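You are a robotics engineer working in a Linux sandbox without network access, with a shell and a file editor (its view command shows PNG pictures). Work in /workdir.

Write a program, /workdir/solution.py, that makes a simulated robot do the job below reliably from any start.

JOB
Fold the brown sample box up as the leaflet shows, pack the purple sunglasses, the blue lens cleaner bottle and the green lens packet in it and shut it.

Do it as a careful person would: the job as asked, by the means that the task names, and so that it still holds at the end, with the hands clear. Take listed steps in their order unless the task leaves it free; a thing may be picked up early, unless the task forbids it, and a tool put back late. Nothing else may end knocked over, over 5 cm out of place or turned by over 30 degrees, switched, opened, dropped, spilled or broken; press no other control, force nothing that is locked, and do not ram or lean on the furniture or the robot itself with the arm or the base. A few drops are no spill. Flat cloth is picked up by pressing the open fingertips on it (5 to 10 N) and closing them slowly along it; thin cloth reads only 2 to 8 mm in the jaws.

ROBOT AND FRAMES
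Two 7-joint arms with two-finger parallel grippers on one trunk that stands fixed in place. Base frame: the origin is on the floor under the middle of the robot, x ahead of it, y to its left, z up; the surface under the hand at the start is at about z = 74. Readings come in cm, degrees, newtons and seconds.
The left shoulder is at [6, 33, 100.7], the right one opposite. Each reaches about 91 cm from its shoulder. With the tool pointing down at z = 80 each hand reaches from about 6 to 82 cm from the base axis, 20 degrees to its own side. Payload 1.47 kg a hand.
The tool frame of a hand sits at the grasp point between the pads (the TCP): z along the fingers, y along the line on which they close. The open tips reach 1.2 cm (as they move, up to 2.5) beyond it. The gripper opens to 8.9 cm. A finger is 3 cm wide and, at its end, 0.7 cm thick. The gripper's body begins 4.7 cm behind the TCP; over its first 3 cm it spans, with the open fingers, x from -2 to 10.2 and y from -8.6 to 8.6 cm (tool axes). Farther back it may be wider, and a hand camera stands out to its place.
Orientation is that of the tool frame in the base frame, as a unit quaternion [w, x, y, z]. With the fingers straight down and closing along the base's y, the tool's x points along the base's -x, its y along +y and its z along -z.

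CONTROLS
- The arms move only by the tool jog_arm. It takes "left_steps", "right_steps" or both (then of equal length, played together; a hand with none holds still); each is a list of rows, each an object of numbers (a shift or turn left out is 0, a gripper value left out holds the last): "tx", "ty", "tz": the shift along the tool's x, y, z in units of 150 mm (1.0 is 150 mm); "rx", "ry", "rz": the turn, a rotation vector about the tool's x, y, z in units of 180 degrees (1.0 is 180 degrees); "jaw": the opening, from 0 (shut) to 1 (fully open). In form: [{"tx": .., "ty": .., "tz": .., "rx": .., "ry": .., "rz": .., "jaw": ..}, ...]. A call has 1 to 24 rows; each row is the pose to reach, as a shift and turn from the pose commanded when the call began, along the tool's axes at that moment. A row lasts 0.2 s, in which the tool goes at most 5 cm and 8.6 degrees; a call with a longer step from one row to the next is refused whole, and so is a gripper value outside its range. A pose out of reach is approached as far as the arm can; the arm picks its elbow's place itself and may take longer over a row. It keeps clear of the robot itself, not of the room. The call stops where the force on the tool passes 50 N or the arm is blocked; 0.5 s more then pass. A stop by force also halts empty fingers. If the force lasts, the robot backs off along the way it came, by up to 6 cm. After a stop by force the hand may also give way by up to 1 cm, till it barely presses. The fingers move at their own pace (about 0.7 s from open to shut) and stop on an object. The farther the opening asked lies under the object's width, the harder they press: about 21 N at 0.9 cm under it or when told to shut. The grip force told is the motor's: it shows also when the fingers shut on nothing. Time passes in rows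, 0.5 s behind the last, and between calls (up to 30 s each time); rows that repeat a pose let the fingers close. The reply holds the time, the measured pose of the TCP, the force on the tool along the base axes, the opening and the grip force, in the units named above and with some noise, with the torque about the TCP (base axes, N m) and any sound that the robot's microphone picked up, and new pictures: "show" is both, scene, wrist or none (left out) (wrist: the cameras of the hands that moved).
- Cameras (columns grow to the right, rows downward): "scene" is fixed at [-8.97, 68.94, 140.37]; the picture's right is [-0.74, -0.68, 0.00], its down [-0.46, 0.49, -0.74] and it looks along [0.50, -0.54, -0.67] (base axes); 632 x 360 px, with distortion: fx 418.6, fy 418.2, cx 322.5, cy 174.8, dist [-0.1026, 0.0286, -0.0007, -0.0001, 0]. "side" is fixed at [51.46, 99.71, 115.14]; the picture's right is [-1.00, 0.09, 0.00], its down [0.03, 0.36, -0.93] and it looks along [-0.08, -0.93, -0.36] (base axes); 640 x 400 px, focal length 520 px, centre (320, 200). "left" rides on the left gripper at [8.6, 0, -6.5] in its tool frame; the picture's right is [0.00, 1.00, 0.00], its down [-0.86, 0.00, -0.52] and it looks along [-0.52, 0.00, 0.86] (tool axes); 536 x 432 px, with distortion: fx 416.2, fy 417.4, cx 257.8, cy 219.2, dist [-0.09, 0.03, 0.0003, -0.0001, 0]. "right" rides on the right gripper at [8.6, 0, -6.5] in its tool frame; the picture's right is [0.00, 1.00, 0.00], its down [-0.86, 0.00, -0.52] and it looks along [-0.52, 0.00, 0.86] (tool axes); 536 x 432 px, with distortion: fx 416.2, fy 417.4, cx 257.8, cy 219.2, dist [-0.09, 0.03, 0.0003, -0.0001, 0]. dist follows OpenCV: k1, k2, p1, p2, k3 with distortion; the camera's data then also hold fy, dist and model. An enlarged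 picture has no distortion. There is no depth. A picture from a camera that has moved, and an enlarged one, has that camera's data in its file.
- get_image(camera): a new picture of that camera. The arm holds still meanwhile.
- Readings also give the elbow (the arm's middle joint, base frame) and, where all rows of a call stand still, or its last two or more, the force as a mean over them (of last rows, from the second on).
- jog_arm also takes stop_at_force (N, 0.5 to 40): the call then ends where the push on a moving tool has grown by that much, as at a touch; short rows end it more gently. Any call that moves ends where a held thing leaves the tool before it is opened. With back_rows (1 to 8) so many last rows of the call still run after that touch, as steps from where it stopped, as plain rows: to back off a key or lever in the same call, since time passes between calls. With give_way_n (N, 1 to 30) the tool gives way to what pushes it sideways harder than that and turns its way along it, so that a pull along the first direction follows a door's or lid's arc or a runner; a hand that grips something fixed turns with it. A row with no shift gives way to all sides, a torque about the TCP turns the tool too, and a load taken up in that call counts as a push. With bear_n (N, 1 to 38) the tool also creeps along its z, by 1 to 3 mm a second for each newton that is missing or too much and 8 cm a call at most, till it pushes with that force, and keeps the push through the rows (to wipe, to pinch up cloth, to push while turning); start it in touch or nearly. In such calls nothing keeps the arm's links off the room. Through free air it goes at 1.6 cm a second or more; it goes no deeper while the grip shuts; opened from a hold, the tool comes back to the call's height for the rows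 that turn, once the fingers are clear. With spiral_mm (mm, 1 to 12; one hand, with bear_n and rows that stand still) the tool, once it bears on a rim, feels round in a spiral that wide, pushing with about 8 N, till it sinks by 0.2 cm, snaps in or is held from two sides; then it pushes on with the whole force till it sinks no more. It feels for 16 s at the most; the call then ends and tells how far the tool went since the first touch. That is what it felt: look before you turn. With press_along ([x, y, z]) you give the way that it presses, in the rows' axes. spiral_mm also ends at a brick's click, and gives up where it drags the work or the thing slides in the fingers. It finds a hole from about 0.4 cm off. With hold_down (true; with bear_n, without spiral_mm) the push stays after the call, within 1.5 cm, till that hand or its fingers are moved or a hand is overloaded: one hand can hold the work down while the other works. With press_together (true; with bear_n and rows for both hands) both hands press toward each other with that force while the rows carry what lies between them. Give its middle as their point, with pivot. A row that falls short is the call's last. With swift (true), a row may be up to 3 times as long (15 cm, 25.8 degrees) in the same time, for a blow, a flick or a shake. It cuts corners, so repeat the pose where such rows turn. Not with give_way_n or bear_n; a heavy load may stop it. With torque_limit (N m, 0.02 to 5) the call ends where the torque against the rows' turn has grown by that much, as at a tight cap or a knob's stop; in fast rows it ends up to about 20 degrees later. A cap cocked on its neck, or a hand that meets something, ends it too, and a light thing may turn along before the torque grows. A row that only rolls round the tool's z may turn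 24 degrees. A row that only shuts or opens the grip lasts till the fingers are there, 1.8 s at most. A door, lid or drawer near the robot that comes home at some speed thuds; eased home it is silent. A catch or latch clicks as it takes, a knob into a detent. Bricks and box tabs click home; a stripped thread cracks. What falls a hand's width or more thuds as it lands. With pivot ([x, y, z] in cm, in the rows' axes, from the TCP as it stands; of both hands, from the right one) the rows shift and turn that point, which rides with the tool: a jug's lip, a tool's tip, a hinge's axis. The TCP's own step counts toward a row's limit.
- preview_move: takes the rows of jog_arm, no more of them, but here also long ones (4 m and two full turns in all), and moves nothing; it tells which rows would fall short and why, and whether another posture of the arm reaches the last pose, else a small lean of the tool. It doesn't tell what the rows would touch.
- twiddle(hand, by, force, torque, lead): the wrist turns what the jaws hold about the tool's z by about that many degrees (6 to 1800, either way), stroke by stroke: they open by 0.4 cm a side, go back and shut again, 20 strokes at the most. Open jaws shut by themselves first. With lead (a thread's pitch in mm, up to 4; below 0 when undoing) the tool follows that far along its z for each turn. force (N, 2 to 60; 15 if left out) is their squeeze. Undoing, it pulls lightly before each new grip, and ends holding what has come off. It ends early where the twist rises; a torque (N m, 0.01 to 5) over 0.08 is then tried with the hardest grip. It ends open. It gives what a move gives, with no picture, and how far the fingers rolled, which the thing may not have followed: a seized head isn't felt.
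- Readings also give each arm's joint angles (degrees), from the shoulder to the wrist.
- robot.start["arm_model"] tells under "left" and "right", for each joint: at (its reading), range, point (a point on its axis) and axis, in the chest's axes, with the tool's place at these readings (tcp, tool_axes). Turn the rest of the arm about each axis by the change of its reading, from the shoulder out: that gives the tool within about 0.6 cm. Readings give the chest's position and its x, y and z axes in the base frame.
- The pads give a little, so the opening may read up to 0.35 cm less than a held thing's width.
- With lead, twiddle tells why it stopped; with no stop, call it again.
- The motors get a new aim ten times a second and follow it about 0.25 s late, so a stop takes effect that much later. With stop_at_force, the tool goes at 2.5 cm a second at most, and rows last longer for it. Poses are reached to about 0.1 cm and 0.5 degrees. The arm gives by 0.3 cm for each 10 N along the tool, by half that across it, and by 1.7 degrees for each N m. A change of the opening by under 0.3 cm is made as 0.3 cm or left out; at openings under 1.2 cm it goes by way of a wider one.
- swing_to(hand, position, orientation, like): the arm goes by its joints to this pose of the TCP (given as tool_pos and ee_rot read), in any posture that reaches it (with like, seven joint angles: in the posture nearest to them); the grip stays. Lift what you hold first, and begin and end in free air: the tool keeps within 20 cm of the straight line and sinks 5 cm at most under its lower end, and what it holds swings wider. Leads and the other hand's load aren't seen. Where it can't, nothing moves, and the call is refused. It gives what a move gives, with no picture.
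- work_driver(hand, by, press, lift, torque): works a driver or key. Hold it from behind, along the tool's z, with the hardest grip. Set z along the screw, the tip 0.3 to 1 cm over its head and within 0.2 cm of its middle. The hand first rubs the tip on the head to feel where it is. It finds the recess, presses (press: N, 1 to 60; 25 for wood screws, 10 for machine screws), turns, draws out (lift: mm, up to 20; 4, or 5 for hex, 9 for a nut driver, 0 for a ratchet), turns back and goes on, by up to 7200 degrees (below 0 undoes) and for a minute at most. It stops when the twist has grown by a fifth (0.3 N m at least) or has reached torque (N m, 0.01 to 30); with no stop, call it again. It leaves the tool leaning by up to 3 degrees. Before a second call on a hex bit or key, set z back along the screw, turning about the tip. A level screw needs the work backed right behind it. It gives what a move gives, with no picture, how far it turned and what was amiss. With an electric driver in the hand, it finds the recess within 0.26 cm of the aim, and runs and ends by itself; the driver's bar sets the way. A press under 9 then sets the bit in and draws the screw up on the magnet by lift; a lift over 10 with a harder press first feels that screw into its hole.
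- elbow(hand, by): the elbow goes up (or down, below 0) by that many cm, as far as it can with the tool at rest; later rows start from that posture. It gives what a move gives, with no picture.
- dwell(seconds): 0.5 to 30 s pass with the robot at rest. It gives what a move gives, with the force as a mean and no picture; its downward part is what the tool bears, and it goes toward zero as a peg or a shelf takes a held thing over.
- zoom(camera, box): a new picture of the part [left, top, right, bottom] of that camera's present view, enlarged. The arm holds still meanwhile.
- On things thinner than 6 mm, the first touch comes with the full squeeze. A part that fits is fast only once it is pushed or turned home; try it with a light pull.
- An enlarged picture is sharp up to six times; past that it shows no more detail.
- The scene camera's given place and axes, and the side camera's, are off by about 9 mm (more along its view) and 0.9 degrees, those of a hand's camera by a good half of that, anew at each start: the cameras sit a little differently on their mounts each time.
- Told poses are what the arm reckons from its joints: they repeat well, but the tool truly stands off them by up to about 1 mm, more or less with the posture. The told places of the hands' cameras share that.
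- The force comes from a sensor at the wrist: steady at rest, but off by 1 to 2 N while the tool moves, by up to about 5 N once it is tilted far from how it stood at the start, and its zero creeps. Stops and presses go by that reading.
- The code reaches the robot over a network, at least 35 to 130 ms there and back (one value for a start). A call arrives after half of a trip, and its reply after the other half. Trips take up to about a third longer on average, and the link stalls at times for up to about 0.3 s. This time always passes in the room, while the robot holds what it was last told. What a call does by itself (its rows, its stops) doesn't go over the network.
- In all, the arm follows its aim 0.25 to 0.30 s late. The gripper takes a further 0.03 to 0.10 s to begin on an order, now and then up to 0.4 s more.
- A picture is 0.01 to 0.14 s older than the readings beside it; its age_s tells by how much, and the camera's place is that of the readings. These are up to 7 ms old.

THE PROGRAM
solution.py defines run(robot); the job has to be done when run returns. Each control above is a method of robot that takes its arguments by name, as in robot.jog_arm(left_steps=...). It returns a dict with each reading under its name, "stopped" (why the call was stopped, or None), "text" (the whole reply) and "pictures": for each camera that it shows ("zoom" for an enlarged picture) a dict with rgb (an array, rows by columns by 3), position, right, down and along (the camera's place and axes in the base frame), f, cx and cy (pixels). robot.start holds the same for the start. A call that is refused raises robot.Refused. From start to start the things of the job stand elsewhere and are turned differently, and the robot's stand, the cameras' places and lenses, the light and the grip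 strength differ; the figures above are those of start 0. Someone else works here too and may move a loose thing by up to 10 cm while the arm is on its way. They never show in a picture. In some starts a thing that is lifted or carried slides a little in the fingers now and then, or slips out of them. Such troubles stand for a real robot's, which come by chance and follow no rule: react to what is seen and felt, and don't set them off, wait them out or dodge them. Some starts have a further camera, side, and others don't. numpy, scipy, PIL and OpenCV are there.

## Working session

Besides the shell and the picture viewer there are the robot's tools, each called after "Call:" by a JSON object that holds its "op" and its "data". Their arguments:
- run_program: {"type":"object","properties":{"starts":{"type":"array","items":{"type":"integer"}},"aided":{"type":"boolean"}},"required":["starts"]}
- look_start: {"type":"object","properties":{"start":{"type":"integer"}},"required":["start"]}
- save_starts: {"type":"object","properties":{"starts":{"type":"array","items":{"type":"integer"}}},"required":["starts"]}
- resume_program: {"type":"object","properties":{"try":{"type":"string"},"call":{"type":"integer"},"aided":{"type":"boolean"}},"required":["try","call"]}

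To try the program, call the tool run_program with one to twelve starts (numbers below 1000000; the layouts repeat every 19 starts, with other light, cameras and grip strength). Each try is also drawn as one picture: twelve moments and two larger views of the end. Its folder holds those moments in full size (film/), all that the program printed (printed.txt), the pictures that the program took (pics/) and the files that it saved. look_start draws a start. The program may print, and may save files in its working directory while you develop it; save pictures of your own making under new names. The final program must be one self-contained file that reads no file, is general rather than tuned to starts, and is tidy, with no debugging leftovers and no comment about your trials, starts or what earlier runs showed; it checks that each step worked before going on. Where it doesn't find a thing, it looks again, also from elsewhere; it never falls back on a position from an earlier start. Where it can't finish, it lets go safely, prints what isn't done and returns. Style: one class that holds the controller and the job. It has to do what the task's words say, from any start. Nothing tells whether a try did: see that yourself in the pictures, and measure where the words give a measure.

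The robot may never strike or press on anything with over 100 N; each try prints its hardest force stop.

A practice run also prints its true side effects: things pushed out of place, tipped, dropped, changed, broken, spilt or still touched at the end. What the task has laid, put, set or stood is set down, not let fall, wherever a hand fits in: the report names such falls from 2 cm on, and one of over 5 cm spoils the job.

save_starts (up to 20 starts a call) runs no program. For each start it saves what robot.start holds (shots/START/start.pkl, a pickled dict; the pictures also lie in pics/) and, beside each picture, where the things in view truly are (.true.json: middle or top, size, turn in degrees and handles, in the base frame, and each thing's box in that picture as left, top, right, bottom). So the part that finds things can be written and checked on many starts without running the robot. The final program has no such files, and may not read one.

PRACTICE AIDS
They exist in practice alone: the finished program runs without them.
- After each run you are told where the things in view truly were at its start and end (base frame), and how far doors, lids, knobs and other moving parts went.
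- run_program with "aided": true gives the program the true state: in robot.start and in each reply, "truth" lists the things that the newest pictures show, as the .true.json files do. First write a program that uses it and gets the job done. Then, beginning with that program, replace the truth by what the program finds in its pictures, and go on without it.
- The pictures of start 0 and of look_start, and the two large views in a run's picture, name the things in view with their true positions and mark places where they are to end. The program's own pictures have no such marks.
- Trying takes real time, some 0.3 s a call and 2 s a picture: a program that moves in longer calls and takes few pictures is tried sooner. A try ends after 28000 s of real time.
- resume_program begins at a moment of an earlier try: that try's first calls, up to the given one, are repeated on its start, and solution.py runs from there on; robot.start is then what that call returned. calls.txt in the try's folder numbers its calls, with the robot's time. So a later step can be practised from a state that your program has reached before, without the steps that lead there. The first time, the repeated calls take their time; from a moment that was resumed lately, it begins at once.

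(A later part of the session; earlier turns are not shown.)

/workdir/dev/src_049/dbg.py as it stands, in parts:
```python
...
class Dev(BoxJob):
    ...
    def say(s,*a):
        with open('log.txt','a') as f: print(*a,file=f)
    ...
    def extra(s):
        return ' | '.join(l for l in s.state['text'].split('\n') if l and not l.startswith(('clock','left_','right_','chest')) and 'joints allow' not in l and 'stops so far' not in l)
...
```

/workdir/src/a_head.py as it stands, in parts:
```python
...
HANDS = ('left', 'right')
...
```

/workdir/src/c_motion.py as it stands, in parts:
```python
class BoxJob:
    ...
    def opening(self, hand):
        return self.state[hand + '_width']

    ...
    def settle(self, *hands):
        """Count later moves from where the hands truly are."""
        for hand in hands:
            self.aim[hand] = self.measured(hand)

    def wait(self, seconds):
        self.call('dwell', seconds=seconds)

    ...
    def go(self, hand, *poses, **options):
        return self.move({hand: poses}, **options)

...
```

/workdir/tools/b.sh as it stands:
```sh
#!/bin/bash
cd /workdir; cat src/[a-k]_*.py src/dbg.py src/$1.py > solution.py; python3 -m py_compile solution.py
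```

Call:
{"op": "run_program", "data": {"starts": [22,19,24,28,30,25], "aided": true}}

```text
start 22: the program ran to its end; ended at 781 s after 404 calls; force stops 0; side effects: sample lenses broken; picture: runs/053_start22/film.png
truly, at the start (base frame, cm): brown sample box middle [49.2, 25.2, 74.1], turned -111.0 degrees; purple sunglasses middle [54.6, -5.0, 76.3], turned -58.0 degrees; brown sample box inside top [49.3, 25.1, 74.3], turned -111.0 degrees; blue lens cleaner bottle middle [45.1, -5.5, 75.6], turned -54.0 degrees; green lens packet middle [49.5, -12.8, 75.4], turned -63.0 degrees; goods tray middle [50.4, -7.5, 74.5], turned -58.0 degrees; purple sunglasses inner arm middle [55.3, -4.1, 75.2], turned to -0.0 degrees (shut 0.0, open 86.0); purple sunglasses outer arm middle [55.6, -4.7, 74.8], turned to 0.6 degrees (shut 0.0, open 86.0); brown sample box front wall middle [40.1, 28.6, 74.1], turned to -0.0 degrees (shut 90.0, open 0.0); brown sample box right side middle [45.2, 14.5, 74.1], turned to 0.0 degrees (shut 90.0, open 0.0); brown sample box wall top middle [37.7, 29.5, 74.1], turned to -0.0 degrees (shut 90.0, open 0.0); brown sample box right front ear middle [35.9, 18.0, 74.1], turned to -0.0 degrees (shut 90.0, open 0.0); brown sample box inner wall middle [35.3, 30.4, 74.1], turned to 0.0 degrees (shut 90.0, open 0.0); brown sample box back wall middle [58.2, 21.8, 74.1], turned to -0.0 degrees (shut 90.0, open 0.0); brown sample box left side middle [53.2, 35.9, 74.1], turned to 0.0 degrees (shut 90.0, open 0.0); brown sample box right back ear middle [54.2, 11.1, 74.1], turned to 0.0 degrees (shut 90.0, open 0.0)
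truly, at the end (base frame, cm): brown sample box middle [38.8, 19.7, 74.1], turned -91.0 degrees; purple sunglasses middle [36.1, 19.9, 76.1], turned -91.0 degrees; brown sample box inside top [38.9, 19.7, 74.3], turned -91.0 degrees; blue lens cleaner bottle middle [43.3, 22.1, 75.4], turned 179.0 degrees; green lens packet middle [42.1, 14.9, 75.2], turned -91.0 degrees; brown sample box left lid wing middle [39.4, 28.1, 76.8], turned to 98.3 degrees (shut 90.0, open 0.0); brown sample box right lid wing middle [39.1, 11.2, 76.8], turned to 97.0 degrees (shut 90.0, open 0.0); brown sample box left side middle [38.9, 28.8, 76.4], turned to 90.5 degrees (shut 90.0, open 0.0); brown sample box right side middle [38.6, 10.5, 76.4], turned to 90.3 degrees (shut 90.0, open 0.0); brown sample box right back ear middle [45.7, 12.9, 76.4], turned to 90.0 degrees (shut 90.0, open 0.0); brown sample box left back ear middle [46.0, 26.1, 76.4], turned to 89.9 degrees (shut 90.0, open 0.0); brown sample box lid middle [39.5, 19.6, 78.5], turned to 93.6 degrees (shut 90.0, open 0.0); brown sample box left front ear middle [31.8, 26.0, 76.4], turned to 89.6 degrees (shut 90.0, open 0.0); brown sample box right front ear middle [31.6, 13.5, 76.4], turned to 89.6 degrees (shut 90.0, open 0.0); brown sample box wall top middle [31.7, 19.8, 78.7], turned to 86.4 degrees (shut 90.0, open 0.0); brown sample box back wall middle [46.3, 19.5, 76.4], turned to 87.3 degrees (shut 90.0, open 0.0)
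truly, parts that move: purple sunglasses inner arm turns from 0 (shut) to 86 (open) degrees: -0 at the start, -0 to 0.1 on the way, -0 at the end; purple sunglasses outer arm turns from 0 (shut) to 86 (open) degrees: 0.6 at the start, 0.4 to 1 on the way, 0.7 at the end; brown sample box front wall turns from 90 (shut) to 0 (open) degrees: -0 at the start, -0 to 90.8 on the way, 89.4 at the end; brown sample box right side turns from 90 (shut) to 0 (open) degrees: 0 at the start, 0 to 149.1 on the way, 90.3 at the end; brown sample box wall top turns from 90 (shut) to 0 (open) degrees: -0 at the start, -0 to 98.4 on the way, 86.4 at the end; brown sample box right front ear turns from 90 (shut) to 0 (open) degrees: -0 at the start, -38.5 to 143.1 on the way, 89.6 at the end; brown sample box inner wall turns from 90 (shut) to 0 (open) degrees: 0 at the start, -0.2 to 109.6 on the way, 92.7 at the end; brown sample box back wall turns from 90 (shut) to 0 (open) degrees: -0 at the start, -1.4 to 90.7 on the way, 87.3 at the end
transfer is broken off: a finger came down on something
DONE

start 19: the program ran to its end; ended at 804 s after 405 calls; force stops 0; side effects: none; picture: runs/053_start19/film.png
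truly, at the start (base frame, cm): brown sample box middle [40.6, 20.2, 74.1], turned 11.0 degrees; purple sunglasses middle [34.0, -14.5, 76.3], turned 34.0 degrees; brown sample box inside top [40.5, 20.3, 74.3], turned 11.0 degrees; blue lens cleaner bottle middle [34.9, -24.1, 75.6], turned 38.0 degrees; green lens packet middle [42.0, -19.4, 75.4], turned 29.0 degrees; goods tray middle [36.7, -18.7, 74.5], turned 34.0 degrees; purple sunglasses inner arm middle [33.1, -13.9, 75.2], turned to -0.0 degrees (shut 0.0, open 86.0); purple sunglasses outer arm middle [33.7, -13.6, 74.8], turned to 0.6 degrees (shut 0.0, open 86.0); brown sample box back wall middle [38.7, 29.7, 74.1], turned to -0.0 degrees (shut 90.0, open 0.0); brown sample box front wall middle [42.4, 10.7, 74.1], turned to -0.0 degrees (shut 90.0, open 0.0); brown sample box right side middle [51.8, 22.3, 74.1], turned to 0.0 degrees (shut 90.0, open 0.0); brown sample box left side middle [29.4, 18.0, 74.1], turned to 0.0 degrees (shut 90.0, open 0.0); brown sample box wall top middle [42.9, 8.1, 74.1], turned to -0.0 degrees (shut 90.0, open 0.0); brown sample box right back ear middle [49.9, 31.8, 74.1], turned to 0.0 degrees (shut 90.0, open 0.0); brown sample box right front ear middle [53.7, 12.6, 74.1], turned to -0.0 degrees (shut 90.0, open 0.0); brown sample box inner wall middle [43.4, 5.6, 74.1], turned to 0.0 degrees (shut 90.0, open 0.0)
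truly, at the end (base frame, cm): brown sample box middle [37.5, 11.9, 74.1], turned -90.0 degrees; purple sunglasses middle [34.7, 12.1, 76.1], turned -90.0 degrees; brown sample box inside top [37.7, 11.9, 74.3], turned -90.0 degrees; blue lens cleaner bottle middle [42.0, 14.9, 75.4], turned 179.0 degrees; green lens packet middle [40.7, 7.1, 75.2], turned 89.0 degrees; brown sample box right lid wing middle [37.9, 3.4, 76.7], turned to 99.1 degrees (shut 90.0, open 0.0); brown sample box left lid wing middle [38.0, 20.3, 76.7], turned to 98.8 degrees (shut 90.0, open 0.0); brown sample box right side middle [37.5, 2.7, 76.4], turned to 90.5 degrees (shut 90.0, open 0.0); brown sample box left side middle [37.5, 21.0, 76.4], turned to 90.4 degrees (shut 90.0, open 0.0); brown sample box right back ear middle [44.5, 5.3, 76.4], turned to 91.4 degrees (shut 90.0, open 0.0); brown sample box left back ear middle [44.5, 18.4, 76.4], turned to 91.5 degrees (shut 90.0, open 0.0); brown sample box lid middle [38.2, 11.9, 78.4], turned to 94.6 degrees (shut 90.0, open 0.0); brown sample box left front ear middle [30.4, 18.2, 76.4], turned to 89.6 degrees (shut 90.0, open 0.0); brown sample box right front ear middle [30.4, 5.6, 76.4], turned to 89.6 degrees (shut 90.0, open 0.0); brown sample box wall top middle [30.4, 11.9, 78.6], turned to 92.0 degrees (shut 90.0, open 0.0); brown sample box back wall middle [45.0, 11.8, 76.4], turned to 87.5 degrees (shut 90.0, open 0.0)
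truly, parts that move: purple sunglasses inner arm turns from 0 (shut) to 86 (open) degrees: -0 at the start, -0 to 0.1 on the way, -0 at the end; purple sunglasses outer arm turns from 0 (shut) to 86 (open) degrees: 0.6 at the start, 0.6 to 1.1 on the way, 0.7 at the end; brown sample box back wall turns from 90 (shut) to 0 (open) degrees: -0 at the start, -1.5 to 90.7 on the way, 87.5 at the end; brown sample box front wall turns from 90 (shut) to 0 (open) degrees: -0 at the start, -0 to 90.7 on the way, 89.4 at the end; brown sample box right side turns from 90 (shut) to 0 (open) degrees: 0 at the start, 0 to 155.7 on the way, 90.5 at the end; brown sample box left side turns from 90 (shut) to 0 (open) degrees: 0 at the start, 0 to 152.1 on the way, 90.4 at the end; brown sample box wall top turns from 90 (shut) to 0 (open) degrees: -0 at the start, -0 to 98.2 on the way, 92 at the end; brown sample box right back ear turns from 90 (shut) to 0 (open) degrees: 0 at the start, -62.4 to 158.3 on the way, 91.4 at the end
DONE

start 24: the program ran to its end; ended at 790 s after 392 calls; force stops 0; side effects: none; picture: runs/053_start24/film.png
truly, at the start (base frame, cm): brown sample box middle [46.0, 26.7, 74.1], turned -4.0 degrees; purple sunglasses middle [55.0, -9.7, 76.3], turned -35.0 degrees; brown sample box inside top [46.0, 26.9, 74.3], turned -4.0 degrees; blue lens cleaner bottle middle [46.4, -14.0, 75.6], turned -31.0 degrees; green lens packet middle [53.3, -18.9, 75.4], turned -40.0 degrees; goods tray middle [52.1, -13.7, 74.5], turned -35.0 degrees; purple sunglasses inner arm middle [55.3, -8.7, 75.2], turned to -0.0 degrees (shut 0.0, open 86.0); purple sunglasses outer arm middle [55.8, -9.1, 74.8], turned to 0.6 degrees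 (shut 0.0, open 86.0); brown sample box back wall middle [46.8, 36.3, 74.1], turned to -0.0 degrees (shut 90.0, open 0.0); brown sample box front wall middle [45.3, 17.0, 74.1], turned to -0.0 degrees (shut 90.0, open 0.0); brown sample box left side middle [34.6, 27.6, 74.1], turned to 0.0 degrees (shut 90.0, open 0.0); brown sample box right side middle [57.4, 25.8, 74.1], turned to 0.0 degrees (shut 90.0, open 0.0); brown sample box wall top middle [45.1, 14.5, 74.1], turned to -0.0 degrees (shut 90.0, open 0.0); brown sample box left back ear middle [35.4, 37.2, 74.1], turned to 0.0 degrees (shut 90.0, open 0.0); brown sample box left front ear middle [33.9, 17.7, 74.1], turned to -0.0 degrees (shut 90.0, open 0.0); brown sample box right back ear middle [58.1, 35.4, 74.1], turned to 0.0 degrees (shut 90.0, open 0.0)
truly, at the end (base frame, cm): brown sample box middle [38.0, 14.8, 74.1], turned -91.0 degrees; purple sunglasses middle [35.2, 14.9, 76.1], turned -90.0 degrees; brown sample box inside top [38.1, 14.8, 74.3], turned -91.0 degrees; blue lens cleaner bottle middle [42.3, 17.4, 75.4], turned 179.0 degrees; green lens packet middle [41.0, 10.0, 75.2], turned -91.0 degrees; brown sample box right lid wing middle [38.3, 6.4, 76.7], turned to 98.6 degrees (shut 90.0, open 0.0); brown sample box left lid wing middle [38.5, 23.3, 76.7], turned to 98.8 degrees (shut 90.0, open 0.0); brown sample box right side middle [37.8, 5.7, 76.4], turned to 89.6 degrees (shut 90.0, open 0.0); brown sample box left side middle [38.1, 24.0, 76.4], turned to 90.0 degrees (shut 90.0, open 0.0); brown sample box right back ear middle [45.0, 8.1, 76.4], turned to 89.4 degrees (shut 90.0, open 0.0); brown sample box left back ear middle [45.1, 21.4, 76.4], turned to 89.4 degrees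 (shut 90.0, open 0.0); brown sample box lid middle [38.7, 14.8, 78.4], turned to 94.4 degrees (shut 90.0, open 0.0); brown sample box right front ear middle [30.8, 8.6, 76.4], turned to 89.6 degrees (shut 90.0, open 0.0); brown sample box left front ear middle [30.9, 21.2, 76.4], turned to 89.6 degrees (shut 90.0, open 0.0); brown sample box wall top middle [30.8, 14.9, 78.6], turned to 91.2 degrees (shut 90.0, open 0.0); brown sample box back wall middle [45.5, 14.7, 76.4], turned to 87.4 degrees (shut 90.0, open 0.0)
truly, parts that move: purple sunglasses inner arm turns from 0 (shut) to 86 (open) degrees: -0 at the start, -0 to 0.1 on the way, -0 at the end; purple sunglasses outer arm turns from 0 (shut) to 86 (open) degrees: 0.6 at the start, 0.5 to 1 on the way, 0.7 at the end; brown sample box back wall turns from 90 (shut) to 0 (open) degrees: -0 at the start, -1.4 to 90.7 on the way, 87.4 at the end; brown sample box front wall turns from 90 (shut) to 0 (open) degrees: -0 at the start, -0 to 91.2 on the way, 89.3 at the end; brown sample box left side turns from 90 (shut) to 0 (open) degrees: 0 at the start, 0 to 151.2 on the way, 90 at the end; brown sample box right side turns from 90 (shut) to 0 (open) degrees: 0 at the start, 0 to 150.2 on the way, 89.6 at the end; brown sample box wall top turns from 90 (shut) to 0 (open) degrees: -0 at the start, -0 to 98.3 on the way, 91.2 at the end; brown sample box left back ear turns from 90 (shut) to 0 (open) degrees: 0 at the start, -46.5 to 157.6 on the way, 89.4 at the end
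DONE

start 28: the program ran to its end; ended at 789 s after 399 calls; force stops 0; side effects: none; picture: runs/053_start28/film.png
truly, at the start (base frame, cm): brown sample box middle [47.9, 21.2, 74.1], turned 1.0 degrees; purple sunglasses middle [53.9, -16.8, 76.3], turned 54.0 degrees; brown sample box inside top [47.9, 21.4, 74.3], turned 1.0 degrees; blue lens cleaner bottle middle [58.0, -25.4, 75.6], turned 58.0 degrees; green lens packet middle [63.1, -18.6, 75.4], turned 49.0 degrees; purple sunglasses inner arm middle [52.9, -16.5, 75.2], turned to -0.0 degrees (shut 0.0, open 86.0); purple sunglasses outer arm middle [53.3, -16.0, 74.8], turned to 0.6 degrees (shut 0.0, open 86.0); goods tray middle [57.9, -19.7, 74.5], turned 54.0 degrees; brown sample box inner wall middle [48.2, 6.4, 74.1], turned to 0.0 degrees (shut 90.0, open 0.0); brown sample box left side middle [36.5, 21.0, 74.1], turned to 0.0 degrees (shut 90.0, open 0.0); brown sample box left back ear middle [36.4, 30.6, 74.1], turned to 0.0 degrees (shut 90.0, open 0.0); brown sample box wall top middle [48.2, 8.9, 74.1], turned to -0.0 degrees (shut 90.0, open 0.0); brown sample box left front ear middle [36.7, 11.1, 74.1], turned to -0.0 degrees (shut 90.0, open 0.0); brown sample box back wall middle [47.7, 30.9, 74.1], turned to -0.0 degrees (shut 90.0, open 0.0); brown sample box front wall middle [48.1, 11.5, 74.1], turned to -0.0 degrees (shut 90.0, open 0.0); brown sample box right side middle [59.3, 21.4, 74.1], turned to 0.0 degrees (shut 90.0, open 0.0)
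truly, at the end (base frame, cm): brown sample box middle [38.9, 12.0, 74.1], turned -91.0 degrees; purple sunglasses middle [36.4, 12.2, 76.1], turned 88.0 degrees; brown sample box inside top [39.1, 12.0, 74.3], turned -91.0 degrees; blue lens cleaner bottle middle [43.4, 14.9, 75.4], turned 179.0 degrees; green lens packet middle [42.1, 7.2, 75.2], turned 89.0 degrees; brown sample box right lid wing middle [39.2, 3.5, 76.8], turned to 98.2 degrees (shut 90.0, open 0.0); brown sample box left lid wing middle [39.5, 20.4, 76.8], turned to 98.4 degrees (shut 90.0, open 0.0); brown sample box right side middle [38.7, 2.8, 76.4], turned to 89.4 degrees (shut 90.0, open 0.0); brown sample box left side middle [39.1, 21.1, 76.4], turned to 90.5 degrees (shut 90.0, open 0.0); brown sample box right back ear middle [45.7, 5.2, 76.4], turned to 93.6 degrees (shut 90.0, open 0.0); brown sample box left back ear middle [45.9, 18.4, 76.4], turned to 93.7 degrees (shut 90.0, open 0.0); brown sample box lid middle [39.6, 12.0, 78.5], turned to 93.6 degrees (shut 90.0, open 0.0); brown sample box right front ear middle [31.7, 5.8, 76.4], turned to 89.6 degrees (shut 90.0, open 0.0); brown sample box left front ear middle [31.9, 18.4, 76.4], turned to 89.6 degrees (shut 90.0, open 0.0); brown sample box wall top middle [31.8, 12.1, 78.7], turned to 86.4 degrees (shut 90.0, open 0.0); brown sample box back wall middle [46.4, 11.8, 76.4], turned to 87.8 degrees (shut 90.0, open 0.0)
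truly, parts that move: purple sunglasses inner arm turns from 0 (shut) to 86 (open) degrees: -0 at the start, -0 to 0.1 on the way, -0 at the end; purple sunglasses outer arm turns from 0 (shut) to 86 (open) degrees: 0.6 at the start, 0.3 to 1 on the way, 0.7 at the end; brown sample box inner wall turns from 90 (shut) to 0 (open) degrees: 0 at the start, 0 to 110.1 on the way, 92.7 at the end; brown sample box left side turns from 90 (shut) to 0 (open) degrees: 0 at the start, 0 to 154 on the way, 90.5 at the end; brown sample box left back ear turns from 90 (shut) to 0 (open) degrees: 0 at the start, -56.6 to 159.2 on the way, 93.7 at the end; brown sample box wall top turns from 90 (shut) to 0 (open) degrees: -0 at the start, -0 to 98.3 on the way, 86.4 at the end; brown sample box left front ear turns from 90 (shut) to 0 (open) degrees: -0 at the start, -56.7 to 141.5 on the way, 89.6 at the end; brown sample box back wall turns from 90 (shut) to 0 (open) degrees: -0 at the start, -1.4 to 90.7 on the way, 87.8 at the end
DONE

start 30: the program ran to its end; ended at 736 s after 375 calls; force stops 0; side effects: none; picture: runs/053_start30/film.png
truly, at the start (base frame, cm): brown sample box middle [41.4, 30.5, 74.1], turned -15.0 degrees; purple sunglasses middle [53.4, -9.0, 76.3], turned -17.0 degrees; brown sample box inside top [41.4, 30.6, 74.3], turned -15.0 degrees; blue lens cleaner bottle middle [46.6, -15.7, 75.6], turned -13.0 degrees; green lens packet middle [54.7, -18.2, 75.4], turned -22.0 degrees; brown sample box right front ear middle [49.8, 17.9, 74.1], turned to -0.0 degrees (shut 90.0, open 0.0); brown sample box right side middle [52.4, 27.4, 74.1], turned to 0.0 degrees (shut 90.0, open 0.0); purple sunglasses inner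 arm middle [53.4, -7.9, 75.2], turned to -0.0 degrees (shut 0.0, open 86.0); goods tray middle [51.9, -13.7, 74.5], turned -17.0 degrees; purple sunglasses outer arm middle [54.0, -8.2, 74.8], turned to 0.6 degrees (shut 0.0, open 86.0); brown sample box front wall middle [38.8, 21.1, 74.1], turned to -0.0 degrees (shut 90.0, open 0.0); brown sample box wall top middle [38.2, 18.6, 74.1], turned to -0.0 degrees (shut 90.0, open 0.0); brown sample box inner wall middle [37.5, 16.2, 74.1], turned to 0.0 degrees (shut 90.0, open 0.0); brown sample box right back ear middle [54.9, 36.7, 74.1], turned to 0.0 degrees (shut 90.0, open 0.0); brown sample box back wall middle [44.0, 39.8, 74.1], turned to -0.0 degrees (shut 90.0, open 0.0); brown sample box left front ear middle [27.8, 23.9, 74.1], turned to -0.0 degrees (shut 90.0, open 0.0)
truly, at the end (base frame, cm): brown sample box middle [37.8, 12.9, 74.1], turned -90.0 degrees; purple sunglasses middle [35.2, 13.1, 76.1], turned -89.0 degrees; brown sample box inside top [38.0, 12.9, 74.3], turned -90.0 degrees; blue lens cleaner bottle middle [42.2, 15.7, 75.4], turned -180.0 degrees; green lens packet middle [41.1, 8.2, 75.2], turned 90.0 degrees; brown sample box right lid wing middle [38.3, 4.5, 76.8], turned to 98.0 degrees (shut 90.0, open 0.0); brown sample box left lid wing middle [38.3, 21.4, 76.8], turned to 98.4 degrees (shut 90.0, open 0.0); brown sample box right side middle [37.8, 3.8, 76.4], turned to 90.1 degrees (shut 90.0, open 0.0); brown sample box left side middle [37.8, 22.1, 76.4], turned to 90.4 degrees (shut 90.0, open 0.0); brown sample box right back ear middle [44.9, 6.3, 76.4], turned to 91.2 degrees (shut 90.0, open 0.0); brown sample box left back ear middle [44.8, 19.5, 76.4], turned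 to 91.3 degrees (shut 90.0, open 0.0); brown sample box lid middle [38.5, 12.9, 78.5], turned to 93.6 degrees (shut 90.0, open 0.0); brown sample box right front ear middle [30.8, 6.6, 76.4], turned to 89.6 degrees (shut 90.0, open 0.0); brown sample box left front ear middle [30.7, 19.2, 76.4], turned to 89.6 degrees (shut 90.0, open 0.0); brown sample box wall top middle [30.7, 12.9, 78.6], turned to 91.6 degrees (shut 90.0, open 0.0); brown sample box back wall middle [45.3, 12.9, 76.4], turned to 87.4 degrees (shut 90.0, open 0.0)
truly, parts that move: brown sample box right front ear turns from 90 (shut) to 0 (open) degrees: -0 at the start, -41.9 to 145.3 on the way, 89.6 at the end; brown sample box right side turns from 90 (shut) to 0 (open) degrees: 0 at the start, 0 to 150 on the way, 90.1 at the end; purple sunglasses inner arm turns from 0 (shut) to 86 (open) degrees: -0 at the start, -0 to 0.1 on the way, -0 at the end; purple sunglasses outer arm turns from 0 (shut) to 86 (open) degrees: 0.6 at the start, 0.5 to 1 on the way, 0.7 at the end; brown sample box front wall turns from 90 (shut) to 0 (open) degrees: -0 at the start, -0 to 90.8 on the way, 89.4 at the end; brown sample box wall top turns from 90 (shut) to 0 (open) degrees: -0 at the start, -0 to 98.1 on the way, 91.6 at the end; brown sample box inner wall turns from 90 (shut) to 0 (open) degrees: 0 at the start, -0.1 to 109.5 on the way, 87.5 at the end; brown sample box right back ear turns from 90 (shut) to 0 (open) degrees: 0 at the start, -41.9 to 159.5 on the way, 91.2 at the end
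DONE

start 25: the program ran to its end; ended at 765 s after 391 calls; force stops 0; side effects: none; picture: runs/053_start25/film.png
truly, at the start (base frame, cm): brown sample box middle [39.5, 20.3, 74.1], turned -36.0 degrees; purple sunglasses middle [49.8, -20.3, 76.3], turned 156.0 degrees; brown sample box inside top [39.6, 20.4, 74.3], turned -36.0 degrees; blue lens cleaner bottle middle [57.4, -14.5, 75.6], turned 160.0 degrees; green lens packet middle [49.7, -11.0, 75.4], turned 151.0 degrees; brown sample box back wall middle [45.3, 28.1, 74.1], turned to -0.0 degrees (shut 90.0, open 0.0); brown sample box right side middle [48.7, 13.5, 74.1], turned to 0.0 degrees (shut 90.0, open 0.0); brown sample box right back ear middle [54.4, 21.3, 74.1], turned to 0.0 degrees (shut 90.0, open 0.0); brown sample box front wall middle [33.8, 12.5, 74.1], turned to -0.0 degrees (shut 90.0, open 0.0); brown sample box right front ear middle [42.8, 5.6, 74.1], turned to -0.0 degrees (shut 90.0, open 0.0); brown sample box lid middle [50.7, 35.5, 74.1], turned to 0.0 degrees (shut 90.0, open 0.0); purple sunglasses inner arm middle [49.7, -21.4, 75.2], turned to -0.0 degrees (shut 0.0, open 86.0); brown sample box left side middle [30.4, 27.1, 74.1], turned to 0.0 degrees (shut 90.0, open 0.0); purple sunglasses outer arm middle [49.2, -21.0, 74.8], turned to 0.6 degrees (shut 0.0, open 86.0); brown sample box left back ear middle [36.1, 34.8, 74.1], turned to 0.0 degrees (shut 90.0, open 0.0); brown sample box wall top middle [32.3, 10.4, 74.1], turned to -0.0 degrees (shut 90.0, open 0.0)
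truly, at the end (base frame, cm): brown sample box middle [38.2, 12.0, 74.1], turned -90.0 degrees; purple sunglasses middle [35.5, 12.5, 76.1], turned 89.0 degrees; brown sample box inside top [38.3, 12.0, 74.3], turned -90.0 degrees; blue lens cleaner bottle middle [42.6, 14.5, 75.4], turned -180.0 degrees; green lens packet middle [41.3, 7.2, 75.2], turned -90.0 degrees; brown sample box left lid wing middle [38.6, 20.5, 77.0], turned to 98.6 degrees (shut 90.0, open 0.0); brown sample box right lid wing middle [38.6, 3.5, 77.0], turned to 97.4 degrees (shut 90.0, open 0.0); brown sample box left side middle [38.2, 21.2, 76.4], turned to 89.9 degrees (shut 90.0, open 0.0); brown sample box right side middle [38.2, 2.9, 76.4], turned to 89.9 degrees (shut 90.0, open 0.0); brown sample box left back ear middle [45.2, 18.6, 76.4], turned to 91.0 degrees (shut 90.0, open 0.0); brown sample box right back ear middle [45.2, 5.4, 76.4], turned to 91.1 degrees (shut 90.0, open 0.0); brown sample box lid middle [38.9, 12.0, 78.6], turned to 92.6 degrees (shut 90.0, open 0.0); brown sample box left front ear middle [31.1, 18.3, 76.4], turned to 89.6 degrees (shut 90.0, open 0.0); brown sample box right front ear middle [31.1, 5.7, 76.4], turned to 89.6 degrees (shut 90.0, open 0.0); brown sample box wall top middle [31.1, 12.0, 78.6], turned to 92.0 degrees (shut 90.0, open 0.0); brown sample box back wall middle [45.7, 12.0, 76.4], turned to 87.4 degrees (shut 90.0, open 0.0)
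truly, parts that move: brown sample box back wall turns from 90 (shut) to 0 (open) degrees: -0 at the start, -1.4 to 90.7 on the way, 87.4 at the end; brown sample box right side turns from 90 (shut) to 0 (open) degrees: 0 at the start, 0 to 151.3 on the way, 89.9 at the end; brown sample box right back ear turns from 90 (shut) to 0 (open) degrees: 0 at the start, -47.2 to 160 on the way, 91.1 at the end; brown sample box front wall turns from 90 (shut) to 0 (open) degrees: -0 at the start, -0 to 90.8 on the way, 89.4 at the end; brown sample box right front ear turns from 90 (shut) to 0 (open) degrees: -0 at the start, -47.2 to 143 on the way, 89.6 at the end; brown sample box lid turns from 90 (shut) to 0 (open) degrees: 0 at the start, -0.5 to 92.6 on the way, 92.6 at the end; purple sunglasses inner arm turns from 0 (shut) to 86 (open) degrees: -0 at the start, -0 to 0.1 on the way, -0 at the end; brown sample box left side turns from 90 (shut) to 0 (open) degrees: 0 at the start, 0 to 151.4 on the way, 89.9 at the end
transfer is broken off: a finger came down on something
DONE
```

```bash
cd /workdir; python3 tools/sum.py '053*'; for s in 22 25; do echo == $s; sed -n '/CHECKPOINT fold_lid/,/CHECKPOINT pack/p' runs/053_start$s/log.txt | grep -v "^  fit" | cut -c1-140; done
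```

```text
== 053_start19 68 148 210 303 377 405 drags 4 pinches 1 grips 3 tucks 1
   !! 170 right hand out of reach, row 5 (row 5: the arm would meet the robot's body; short by 0.4 cm and 0.0 degrees)
   !! 193 stopped in row 9 (right hand): the held thing left the tool
== 053_start22 40 136 197 290 376 404 drags 2 pinches 1 grips 3 tucks 1
318 t640 TROUBLE transfer a finger came down on something L[0 0 0] R[0 0 1] e(0.02,0.03,0.3)
   !! 354 heard: crack
  fit#78 1.00 e(-0.06,-0.03,-0.0) back=87/87 lid=92/94 flap=87/86 lbe=96/90 rbe=81/90
== 053_start24 54 133 198 291 364 392 drags 3 pinches 2 grips 3 tucks 1
   !! 178 stopped in row 9 (right hand): the held thing left the tool
== 053_start25 40 119 183 276 363 391 drags 2 pinches 2 grips 3 tucks 1
   !! 141 right hand out of reach, row 5 (row 5: the arm would meet the robot's body; short by 0.3 cm and 0.0 degrees)
305 t623 TROUBLE transfer a finger came down on something L[0 0 0] R[0 0 0] e(0.03,-0.03,0.0)
== 053_start28 62 141 205 298 371 399 drags 3 pinches 2 grips 3 tucks 1
== 053_start30 40 119 180 273 347 375 drags 2 pinches 1 grips 3 tucks 1
   !! 141 right hand out of reach, row 5 (row 5: the arm would meet the robot's body; short by 0.3 cm and 0.0 degrees)
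  fit#71 1.00 e(0.13,0.03,0.2) back=87/87 lid=92/94 flap=87/86 lbe=81/91 rbe=97/91
== 22
CHECKPOINT fold_lid 290
  seen#52 sunglasses err(-0.11,-0.17,1) score 0.87 0.13 true in box [24.3 16.   2.2] yaw 33 tilt 1
296 t601 misplaced 32.53 L[0 0 0] R[0 1 0] e(-0.02,0.08,0.4)
300 t610 gripped 0.45 4.13 27.9 L[0 0 0] R[0 1 0] e(-0.02,0.08,0.4)
301 t615 carried 4.13 L[0 0 0] R[ 0  1 -1] e(-0.02,0.08,0.4)
303 t622 set down -0.03 4.13 L[1 0 0] R[0 1 1] e(-0.02,0.08,0.4)
  seen#54 sunglasses err(-0.20,-0.10,0) score 0.86 0.12 true in box [-0.3 -2.7  2. ] yaw 0 tilt 1
310 t628 misplaced 0.14 L[1 0 0] R[0 1 0] e(0.00,0.07,0.4)
  seen#57 bottle err(-0.37,0.09,-1) score 0.86 0.18 true in box [25.   6.6  1.5] yaw 37 tilt 0
316 t634 misplaced 35.41 L[0 0 0] R[ 0  1 -1] e(0.02,0.03,0.3)
318 t640 TROUBLE transfer a finger came down on something L[0 0 0] R[0 0 1] e(0.02,0.03,0.3)
  seen bottle None
  seen#61 bottle err(-0.29,0.03,-1) score 0.86 0.17 true in box [22.6 12.7  1.5] yaw 37 tilt 0
329 t655 misplaced 33.29 L[1 0 0] R[0 1 0] e(-0.02,0.09,0.4)
333 t663 gripped 0.49 3.18 27.7 L[1 0 0] R[0 1 0] e(-0.02,0.09,0.4)
335 t670 carried 3.18 L[1 0 0] R[0 1 0] e(-0.02,0.09,0.4)
337 t678 set down 0.23 3.18 L[1 0 0] R[0 1 0] e(-0.02,0.09,0.4)
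  seen#63 bottle err(-0.05,-0.00,0) score 0.84 0.19 true in box [-2.6  4.5  1.3] yaw -89 tilt 0
344 t684 misplaced 0.21 L[ 1  0 -1] R[0 1 0] e(-0.02,0.07,0.4)
  seen#66 packet err(-0.18,0.09,1) score 0.89 0.33 true in box [32.2 11.2  1.3] yaw 27 tilt 0
350 t691 misplaced 30.14 L[1 0 0] R[0 1 0] e(-0.01,0.07,0.3)
   !! 354 heard: crack
354 t699 gripped 0.48 4.3 23.5 L[0 0 0] R[0 1 3] e(-0.01,0.07,0.3)
355 t704 carried 4.27 L[1 0 0] R[0 1 0] e(-0.01,0.07,0.3)
357 t712 set down 0.07 4.27 L[1 0 0] R[0 1 0] e(-0.01,0.07,0.3)
  seen#68 packet err(-0.40,0.01,3) score 0.74 0.26 true in box [4.6 3.4 1.1] yaw 0 tilt 0
364 t718 misplaced 0.17 L[0 0 0] R[0 1 0] e(-0.02,0.10,0.4)
  seen#70 sunglasses err(-0.10,-0.10,0) score 0.87 0.12 true in box [-0.3 -2.7  2. ] yaw 0 tilt 1
368 t722 misplaced 0.2 L[1 0 0] R[0 1 0] e(-0.03,0.10,0.4)
  seen#72 bottle err(-0.05,-0.00,0) score 0.84 0.19 true in box [-2.7  4.5  1.3] yaw -89 tilt 0
372 t725 misplaced 0.15 L[0 0 0] R[0 1 0] e(-0.00,0.12,0.3)
  seen#74 packet err(-0.30,0.11,3) score 0.73 0.26 true in box [4.6 3.4 1.1] yaw 0 tilt 0
376 t729 misplaced 0.22 L[1 0 0] R[0 1 0] e(0.00,0.11,0.3)
CHECKPOINT pack_goods 376
== 25
CHECKPOINT fold_lid 276
  seen#49 sunglasses err(-0.36,0.06,0) score 0.87 0.13 true in box [32.3 11.5  2.2] yaw 66 tilt 1
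282 t583 misplaced 37.51 L[0 0 0] R[ 0 -1  0] e(0.08,-0.01,0.0)
286 t592 gripped 0.49 4.07 22.0 L[0 0 0] R[0 0 0] e(0.08,-0.01,0.0)
288 t598 carried 4.07 L[0 0 0] R[ 0  0 -1] e(0.08,-0.01,0.0)
290 t606 set down -0.08 4.07 L[0 0 0] R[0 0 1] e(0.08,-0.01,0.0)
  seen#51 sunglasses err(-0.20,-0.00,0) score 0.86 0.12 true in box [-0.4 -2.7  2. ] yaw -1 tilt 1
297 t613 misplaced 0.29 L[0 0 0] R[ 0 -1  0] e(0.03,-0.04,0.0)
  seen#54 bottle err(-0.09,0.07,-1) score 0.85 0.17 true in box [26.1 19.1  1.5] yaw 80 tilt 0
303 t618 misplaced 32.77 L[0 0 0] R[0 0 0] e(0.03,-0.03,0.0)
305 t623 TROUBLE transfer a finger came down on something L[0 0 0] R[0 0 0] e(0.03,-0.03,0.0)
  seen bottle None
  seen#58 bottle err(-0.08,0.13,2) score 0.84 0.17 true in box [28.4 16.   1.5] yaw 80 tilt 0
316 t638 misplaced 33.43 L[0 0 0] R[ 0 -1  0] e(0.03,-0.03,0.0)
320 t646 gripped 0.49 3.2 22.1 L[0 0 0] R[0 0 0] e(0.03,-0.03,0.0)
321 t651 carried 3.2 L[0 0 0] R[0 0 0] e(0.03,-0.03,0.0)
323 t659 set down 0.09 3.2 L[1 0 0] R[ 0 -1  0] e(0.03,-0.03,0.0)
  seen#60 bottle err(-0.05,0.10,-0) score 0.84 0.16 true in box [-2.5  4.4  1.3] yaw -90 tilt 0
330 t666 misplaced 0.15 L[0 0 0] R[0 0 0] e(0.01,-0.02,-0.2)
  seen#63 packet err(0.13,-0.04,2) score 0.89 0.24 true in box [23.  11.4  1.3] yaw 61 tilt 0
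336 t671 misplaced 21.25 L[1 0 0] R[0 0 0] e(0.02,-0.01,-0.2)
340 t680 gripped 0.51 4.68 21.9 L[0 0 0] R[0 0 1] e(0.02,-0.01,-0.2)
342 t686 carried 4.68 L[0 0 0] R[0 0 0] e(0.02,-0.01,-0.2)
344 t694 set down 0.07 4.68 L[0 0 0] R[0 0 1] e(0.02,-0.11,-0.2)
  seen#65 packet err(-0.30,0.11,2) score 0.81 0.29 true in box [4.9 3.1 1.1] yaw 0 tilt 0
351 t700 misplaced 0.34 L[0 0 0] R[0 0 0] e(0.05,-0.08,0.1)
  seen#67 sunglasses err(-0.20,-0.00,0) score 0.86 0.12 true in box [-0.4 -2.7  2. ] yaw -1 tilt 1
355 t704 misplaced 0.32 L[0 0 0] R[0 0 0] e(0.03,-0.07,0.0)
  seen#69 bottle err(-0.05,0.10,-0) score 0.83 0.16 true in box [-2.5  4.4  1.3] yaw -90 tilt 0
359 t708 misplaced 0.11 L[0 0 0] R[0 0 0] e(0.05,-0.09,0.2)
  seen#71 packet err(-0.30,0.11,2) score 0.80 0.28 true in box [4.9 3.1 1.1] yaw 0 tilt 0
363 t712 misplaced 0.33 L[1 0 0] R[ 0 -1  0] e(0.04,-0.10,0.1)
CHECKPOINT pack_goods 363
```

```bash
cd /workdir && for r in runs/04[5-9]_* runs/05[13]_*; do echo -n "$r: "; grep -h gripped $r/log.txt | awk '{printf "%s/%s ", $5,$6}'; echo; done; python3 - <<'EOF'
import pickle
o=pickle.load(open('runs/053_start22/out.pkl','rb'))
for i in range(351,356): r=o['log'][i]; print(i,r['control'],r['clock'],r['right_tool_pos'],r['right_width'],r['right_grasp_force'])
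print([t for t in o['log'][350]['truth'] if 'packet' in t['name']])
EOF
```

```text
runs/045_start2: 2.75/28.2 2.85/27.5 2.75/27.9 2.85/27.9 2.72/28.3 3.14/27.6 3.2/28.0 4.77/27.4 0.0/22.0 4.77/27.3 4.67/27.2 4.67/27.0 4.67/28.0 3.2/28.2 3.2/28.0 3.2/27.6 3.2/28.3 3.2/27.8 3.2/28.2 3.2/27.7 
runs/046_start2: 4.13/27.8 3.2/27.9 3.49/28.1 3.49/27.3 3.49/27.3 3.49/27.6 
runs/047_start2: 4.13/28.2 3.2/27.8 4.8/27.8 0.0/22.2 4.77/27.4 
runs/048_start2: 
runs/049_start2: 4.13/27.6 3.2/28.0 4.8/28.2 
runs/051_start1: 4.12/27.8 3.2/27.9 4.6/25.8 
runs/051_start10: 4.14/20.6 3.18/20.6 3.18/21.0 4.74/20.2 
runs/051_start3: 
runs/051_start8: 4.11/27.9 3.21/28.2 4.65/26.9 
runs/053_start19: 4.12/27.0 3.23/27.7 4.69/26.9 
runs/053_start22: 4.13/27.9 3.18/27.7 4.3/23.5 
runs/053_start24: 4.1/27.9 3.2/27.3 4.68/27.6 
runs/053_start25: 4.07/22.0 3.2/22.1 4.68/21.9 
runs/053_start28: 4.11/27.8 3.2/27.4 4.68/27.3 
runs/053_start30: 4.12/27.2 3.2/28.1 4.67/28.0 
351 jog_arm 692.4 [47.88, -13.49, 81.84] 5.88 0.1
352 jog_arm 696.8 [47.79, -13.45, 76.61] 5.88 0.0
353 jog_arm 697.5 [47.94, -13.67, 77.13] 5.88 0.1
354 jog_arm 699.0 [47.96, -13.64, 77.19] 4.3 23.5
355 jog_arm 704.0 [40.22, 14.75, 86.5] 4.27 22.9
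[{'name': 'green lens packet', 'centre': [49.5, -12.8, 75.4], 'size': [4.8, 6.2, 1.8], 'yaw': -64.0, 'tilt': 0, 'foot_top_z': [74.5, 76.3]}]
```

```bash
cd /workdir && cat > src/t4.py <<'EOF'
def main(d):
    d.settle(*HANDS)
    d.say(d.T.get('green lens packet'))
    for w in (5.0,4.9,4.85,4.8,4.75,4.7,4.65,4.6,4.55,4.5,4.4,4.3):
        d.go('right',(None,None,5.4)); d.go('right',(None,None,w)); a=(d.opening('right'),d.state['right_grasp_force']); d.wait(0.7)
        d.say(w,a,d.opening('right'),d.state['right_grasp_force'],d.extra())
        if d.state['right_grasp_force']>24: break
    d.go('right',(None,None,5.6))
    for w in (5.3,5.0,4.7,4.4):
        d.go('right',(None,None,w)); d.say('step',w,d.opening('right'),d.state['right_grasp_force'],d.extra())
EOF
tools/b.sh t4
```

```text
(no output)
```

Call:
{"op": "resume_program", "data": {"try": "053_start22", "call": 353, "aided": true}}

```text
start 22: the program ran to its end; ended at 740 s after 41 calls; force stops 0; side effects: sample lenses is still touched; picture: runs/054_start22/film.png
truly, at the start (base frame, cm): brown sample box middle [49.2, 25.2, 74.1], turned -111.0 degrees; purple sunglasses middle [54.6, -5.0, 76.3], turned -58.0 degrees; brown sample box inside top [49.3, 25.1, 74.3], turned -111.0 degrees; blue lens cleaner bottle middle [45.1, -5.5, 75.6], turned -54.0 degrees; green lens packet middle [49.5, -12.8, 75.4], turned -63.0 degrees; goods tray middle [50.4, -7.5, 74.5], turned -58.0 degrees; purple sunglasses inner arm middle [55.3, -4.1, 75.2], turned to -0.0 degrees (shut 0.0, open 86.0); purple sunglasses outer arm middle [55.6, -4.7, 74.8], turned to 0.6 degrees (shut 0.0, open 86.0); brown sample box front wall middle [40.1, 28.6, 74.1], turned to -0.0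 degrees (shut 90.0, open 0.0); brown sample box right side middle [45.2, 14.5, 74.1], turned to 0.0 degrees (shut 90.0, open 0.0); brown sample box wall top middle [37.7, 29.5, 74.1], turned to -0.0 degrees (shut 90.0, open 0.0); brown sample box right front ear middle [35.9, 18.0, 74.1], turned to -0.0 degrees (shut 90.0, open 0.0); brown sample box inner wall middle [35.3, 30.4, 74.1], turned to 0.0 degrees (shut 90.0, open 0.0); brown sample box back wall middle [58.2, 21.8, 74.1], turned to -0.0 degrees (shut 90.0, open 0.0); brown sample box left side middle [53.2, 35.9, 74.1], turned to 0.0 degrees (shut 90.0, open 0.0); brown sample box right back ear middle [54.2, 11.1, 74.1], turned to 0.0 degrees (shut 90.0, open 0.0)
truly, at the end (base frame, cm): brown sample box middle [38.9, 19.6, 74.1], turned -91.0 degrees; purple sunglasses middle [36.2, 19.9, 76.1], turned -91.0 degrees; brown sample box inside top [39.1, 19.6, 74.3], turned -91.0 degrees; blue lens cleaner bottle middle [43.4, 22.1, 75.4], turned 180.0 degrees; green lens packet middle [49.6, -12.8, 75.4], turned -63.0 degrees; goods tray middle [50.5, -7.5, 74.5], turned -59.0 degrees; brown sample box right side middle [38.8, 10.5, 76.4], turned to 90.3 degrees (shut 90.0, open 0.0); brown sample box right lid wing middle [54.2, 10.9, 82.8], turned to 97.0 degrees (shut 90.0, open 0.0); brown sample box right back ear middle [45.7, 12.9, 76.4], turned to 93.5 degrees (shut 90.0, open 0.0); brown sample box left lid wing middle [54.4, 27.9, 82.8], turned to 98.4 degrees (shut 90.0, open 0.0); brown sample box left side middle [39.0, 28.7, 76.4], turned to 90.5 degrees (shut 90.0, open 0.0); brown sample box left back ear middle [45.9, 26.1, 76.4], turned to 93.3 degrees (shut 90.0, open 0.0); brown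 sample box right front ear middle [31.7, 13.4, 76.4], turned to 89.6 degrees (shut 90.0, open 0.0); brown sample box left front ear middle [31.9, 26.0, 76.4], turned to 89.6 degrees (shut 90.0, open 0.0); brown sample box back wall middle [48.1, 19.5, 75.6], turned to 39.0 degrees (shut 90.0, open 0.0); brown sample box lid middle [55.2, 19.4, 81.3], turned to 0.1 degrees (shut 90.0, open 0.0)
truly, parts that move: purple sunglasses inner arm turns from 0 (shut) to 86 (open) degrees: -0 at the start, -0 to 0.1 on the way, -0 at the end; purple sunglasses outer arm turns from 0 (shut) to 86 (open) degrees: 0.6 at the start, 0.4 to 1 on the way, 0.7 at the end; brown sample box front wall turns from 90 (shut) to 0 (open) degrees: -0 at the start, -0 to 90.8 on the way, 89.4 at the end; brown sample box right side turns from 90 (shut) to 0 (open) degrees: 0 at the start, 0 to 149.1 on the way, 90.3 at the end; brown sample box wall top turns from 90 (shut) to 0 (open) degrees: -0 at the start, -0 to 98.4 on the way, 86.4 at the end; brown sample box right front ear turns from 90 (shut) to 0 (open) degrees: -0 at the start, -38.5 to 143.1 on the way, 89.6 at the end; brown sample box inner wall turns from 90 (shut) to 0 (open) degrees: 0 at the start, -0.2 to 109.6 on the way, 92.6 at the end; brown sample box back wall turns from 90 (shut) to 0 (open) degrees: -0 at the start, -1.4 to 85.9 on the way, 39 at the end
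```

```bash
cd /workdir && cat runs/054_start22/log.txt
```

```text
{'name': 'green lens packet', 'centre': [49.6, -12.7, 75.4], 'size': [4.8, 6.2, 1.8], 'yaw': -64.0, 'tilt': 0, 'foot_top_z': [74.5, 76.3], 'clock': 697.5}
5.0 (5.0, 0.1) 5.0 0.0 
4.9 (4.87, 0.0) 4.87 0.1 
4.85 (4.87, 0.0) 4.87 0.1 
4.8 (4.79, 0.4) 4.79 0.4 
4.75 (4.79, 0.1) 4.79 0.0 
4.7 (4.76, 1.6) 4.76 2.1 
4.65 (4.76, 2.6) 4.76 2.1 
4.6 (4.76, 2.8) 4.76 2.1 
4.55 (4.76, 4.3) 4.76 4.6 
4.5 (4.76, 4.9) 4.76 5.4 
4.4 (4.72, 7.3) 4.72 7.6 
4.3 (4.72, 9.9) 4.72 10.2 
step 5.3 5.25 0.1 
step 5.0 4.97 0.1 
step 4.7 4.76 2.5 
step 4.4 4.72 8.8 
```

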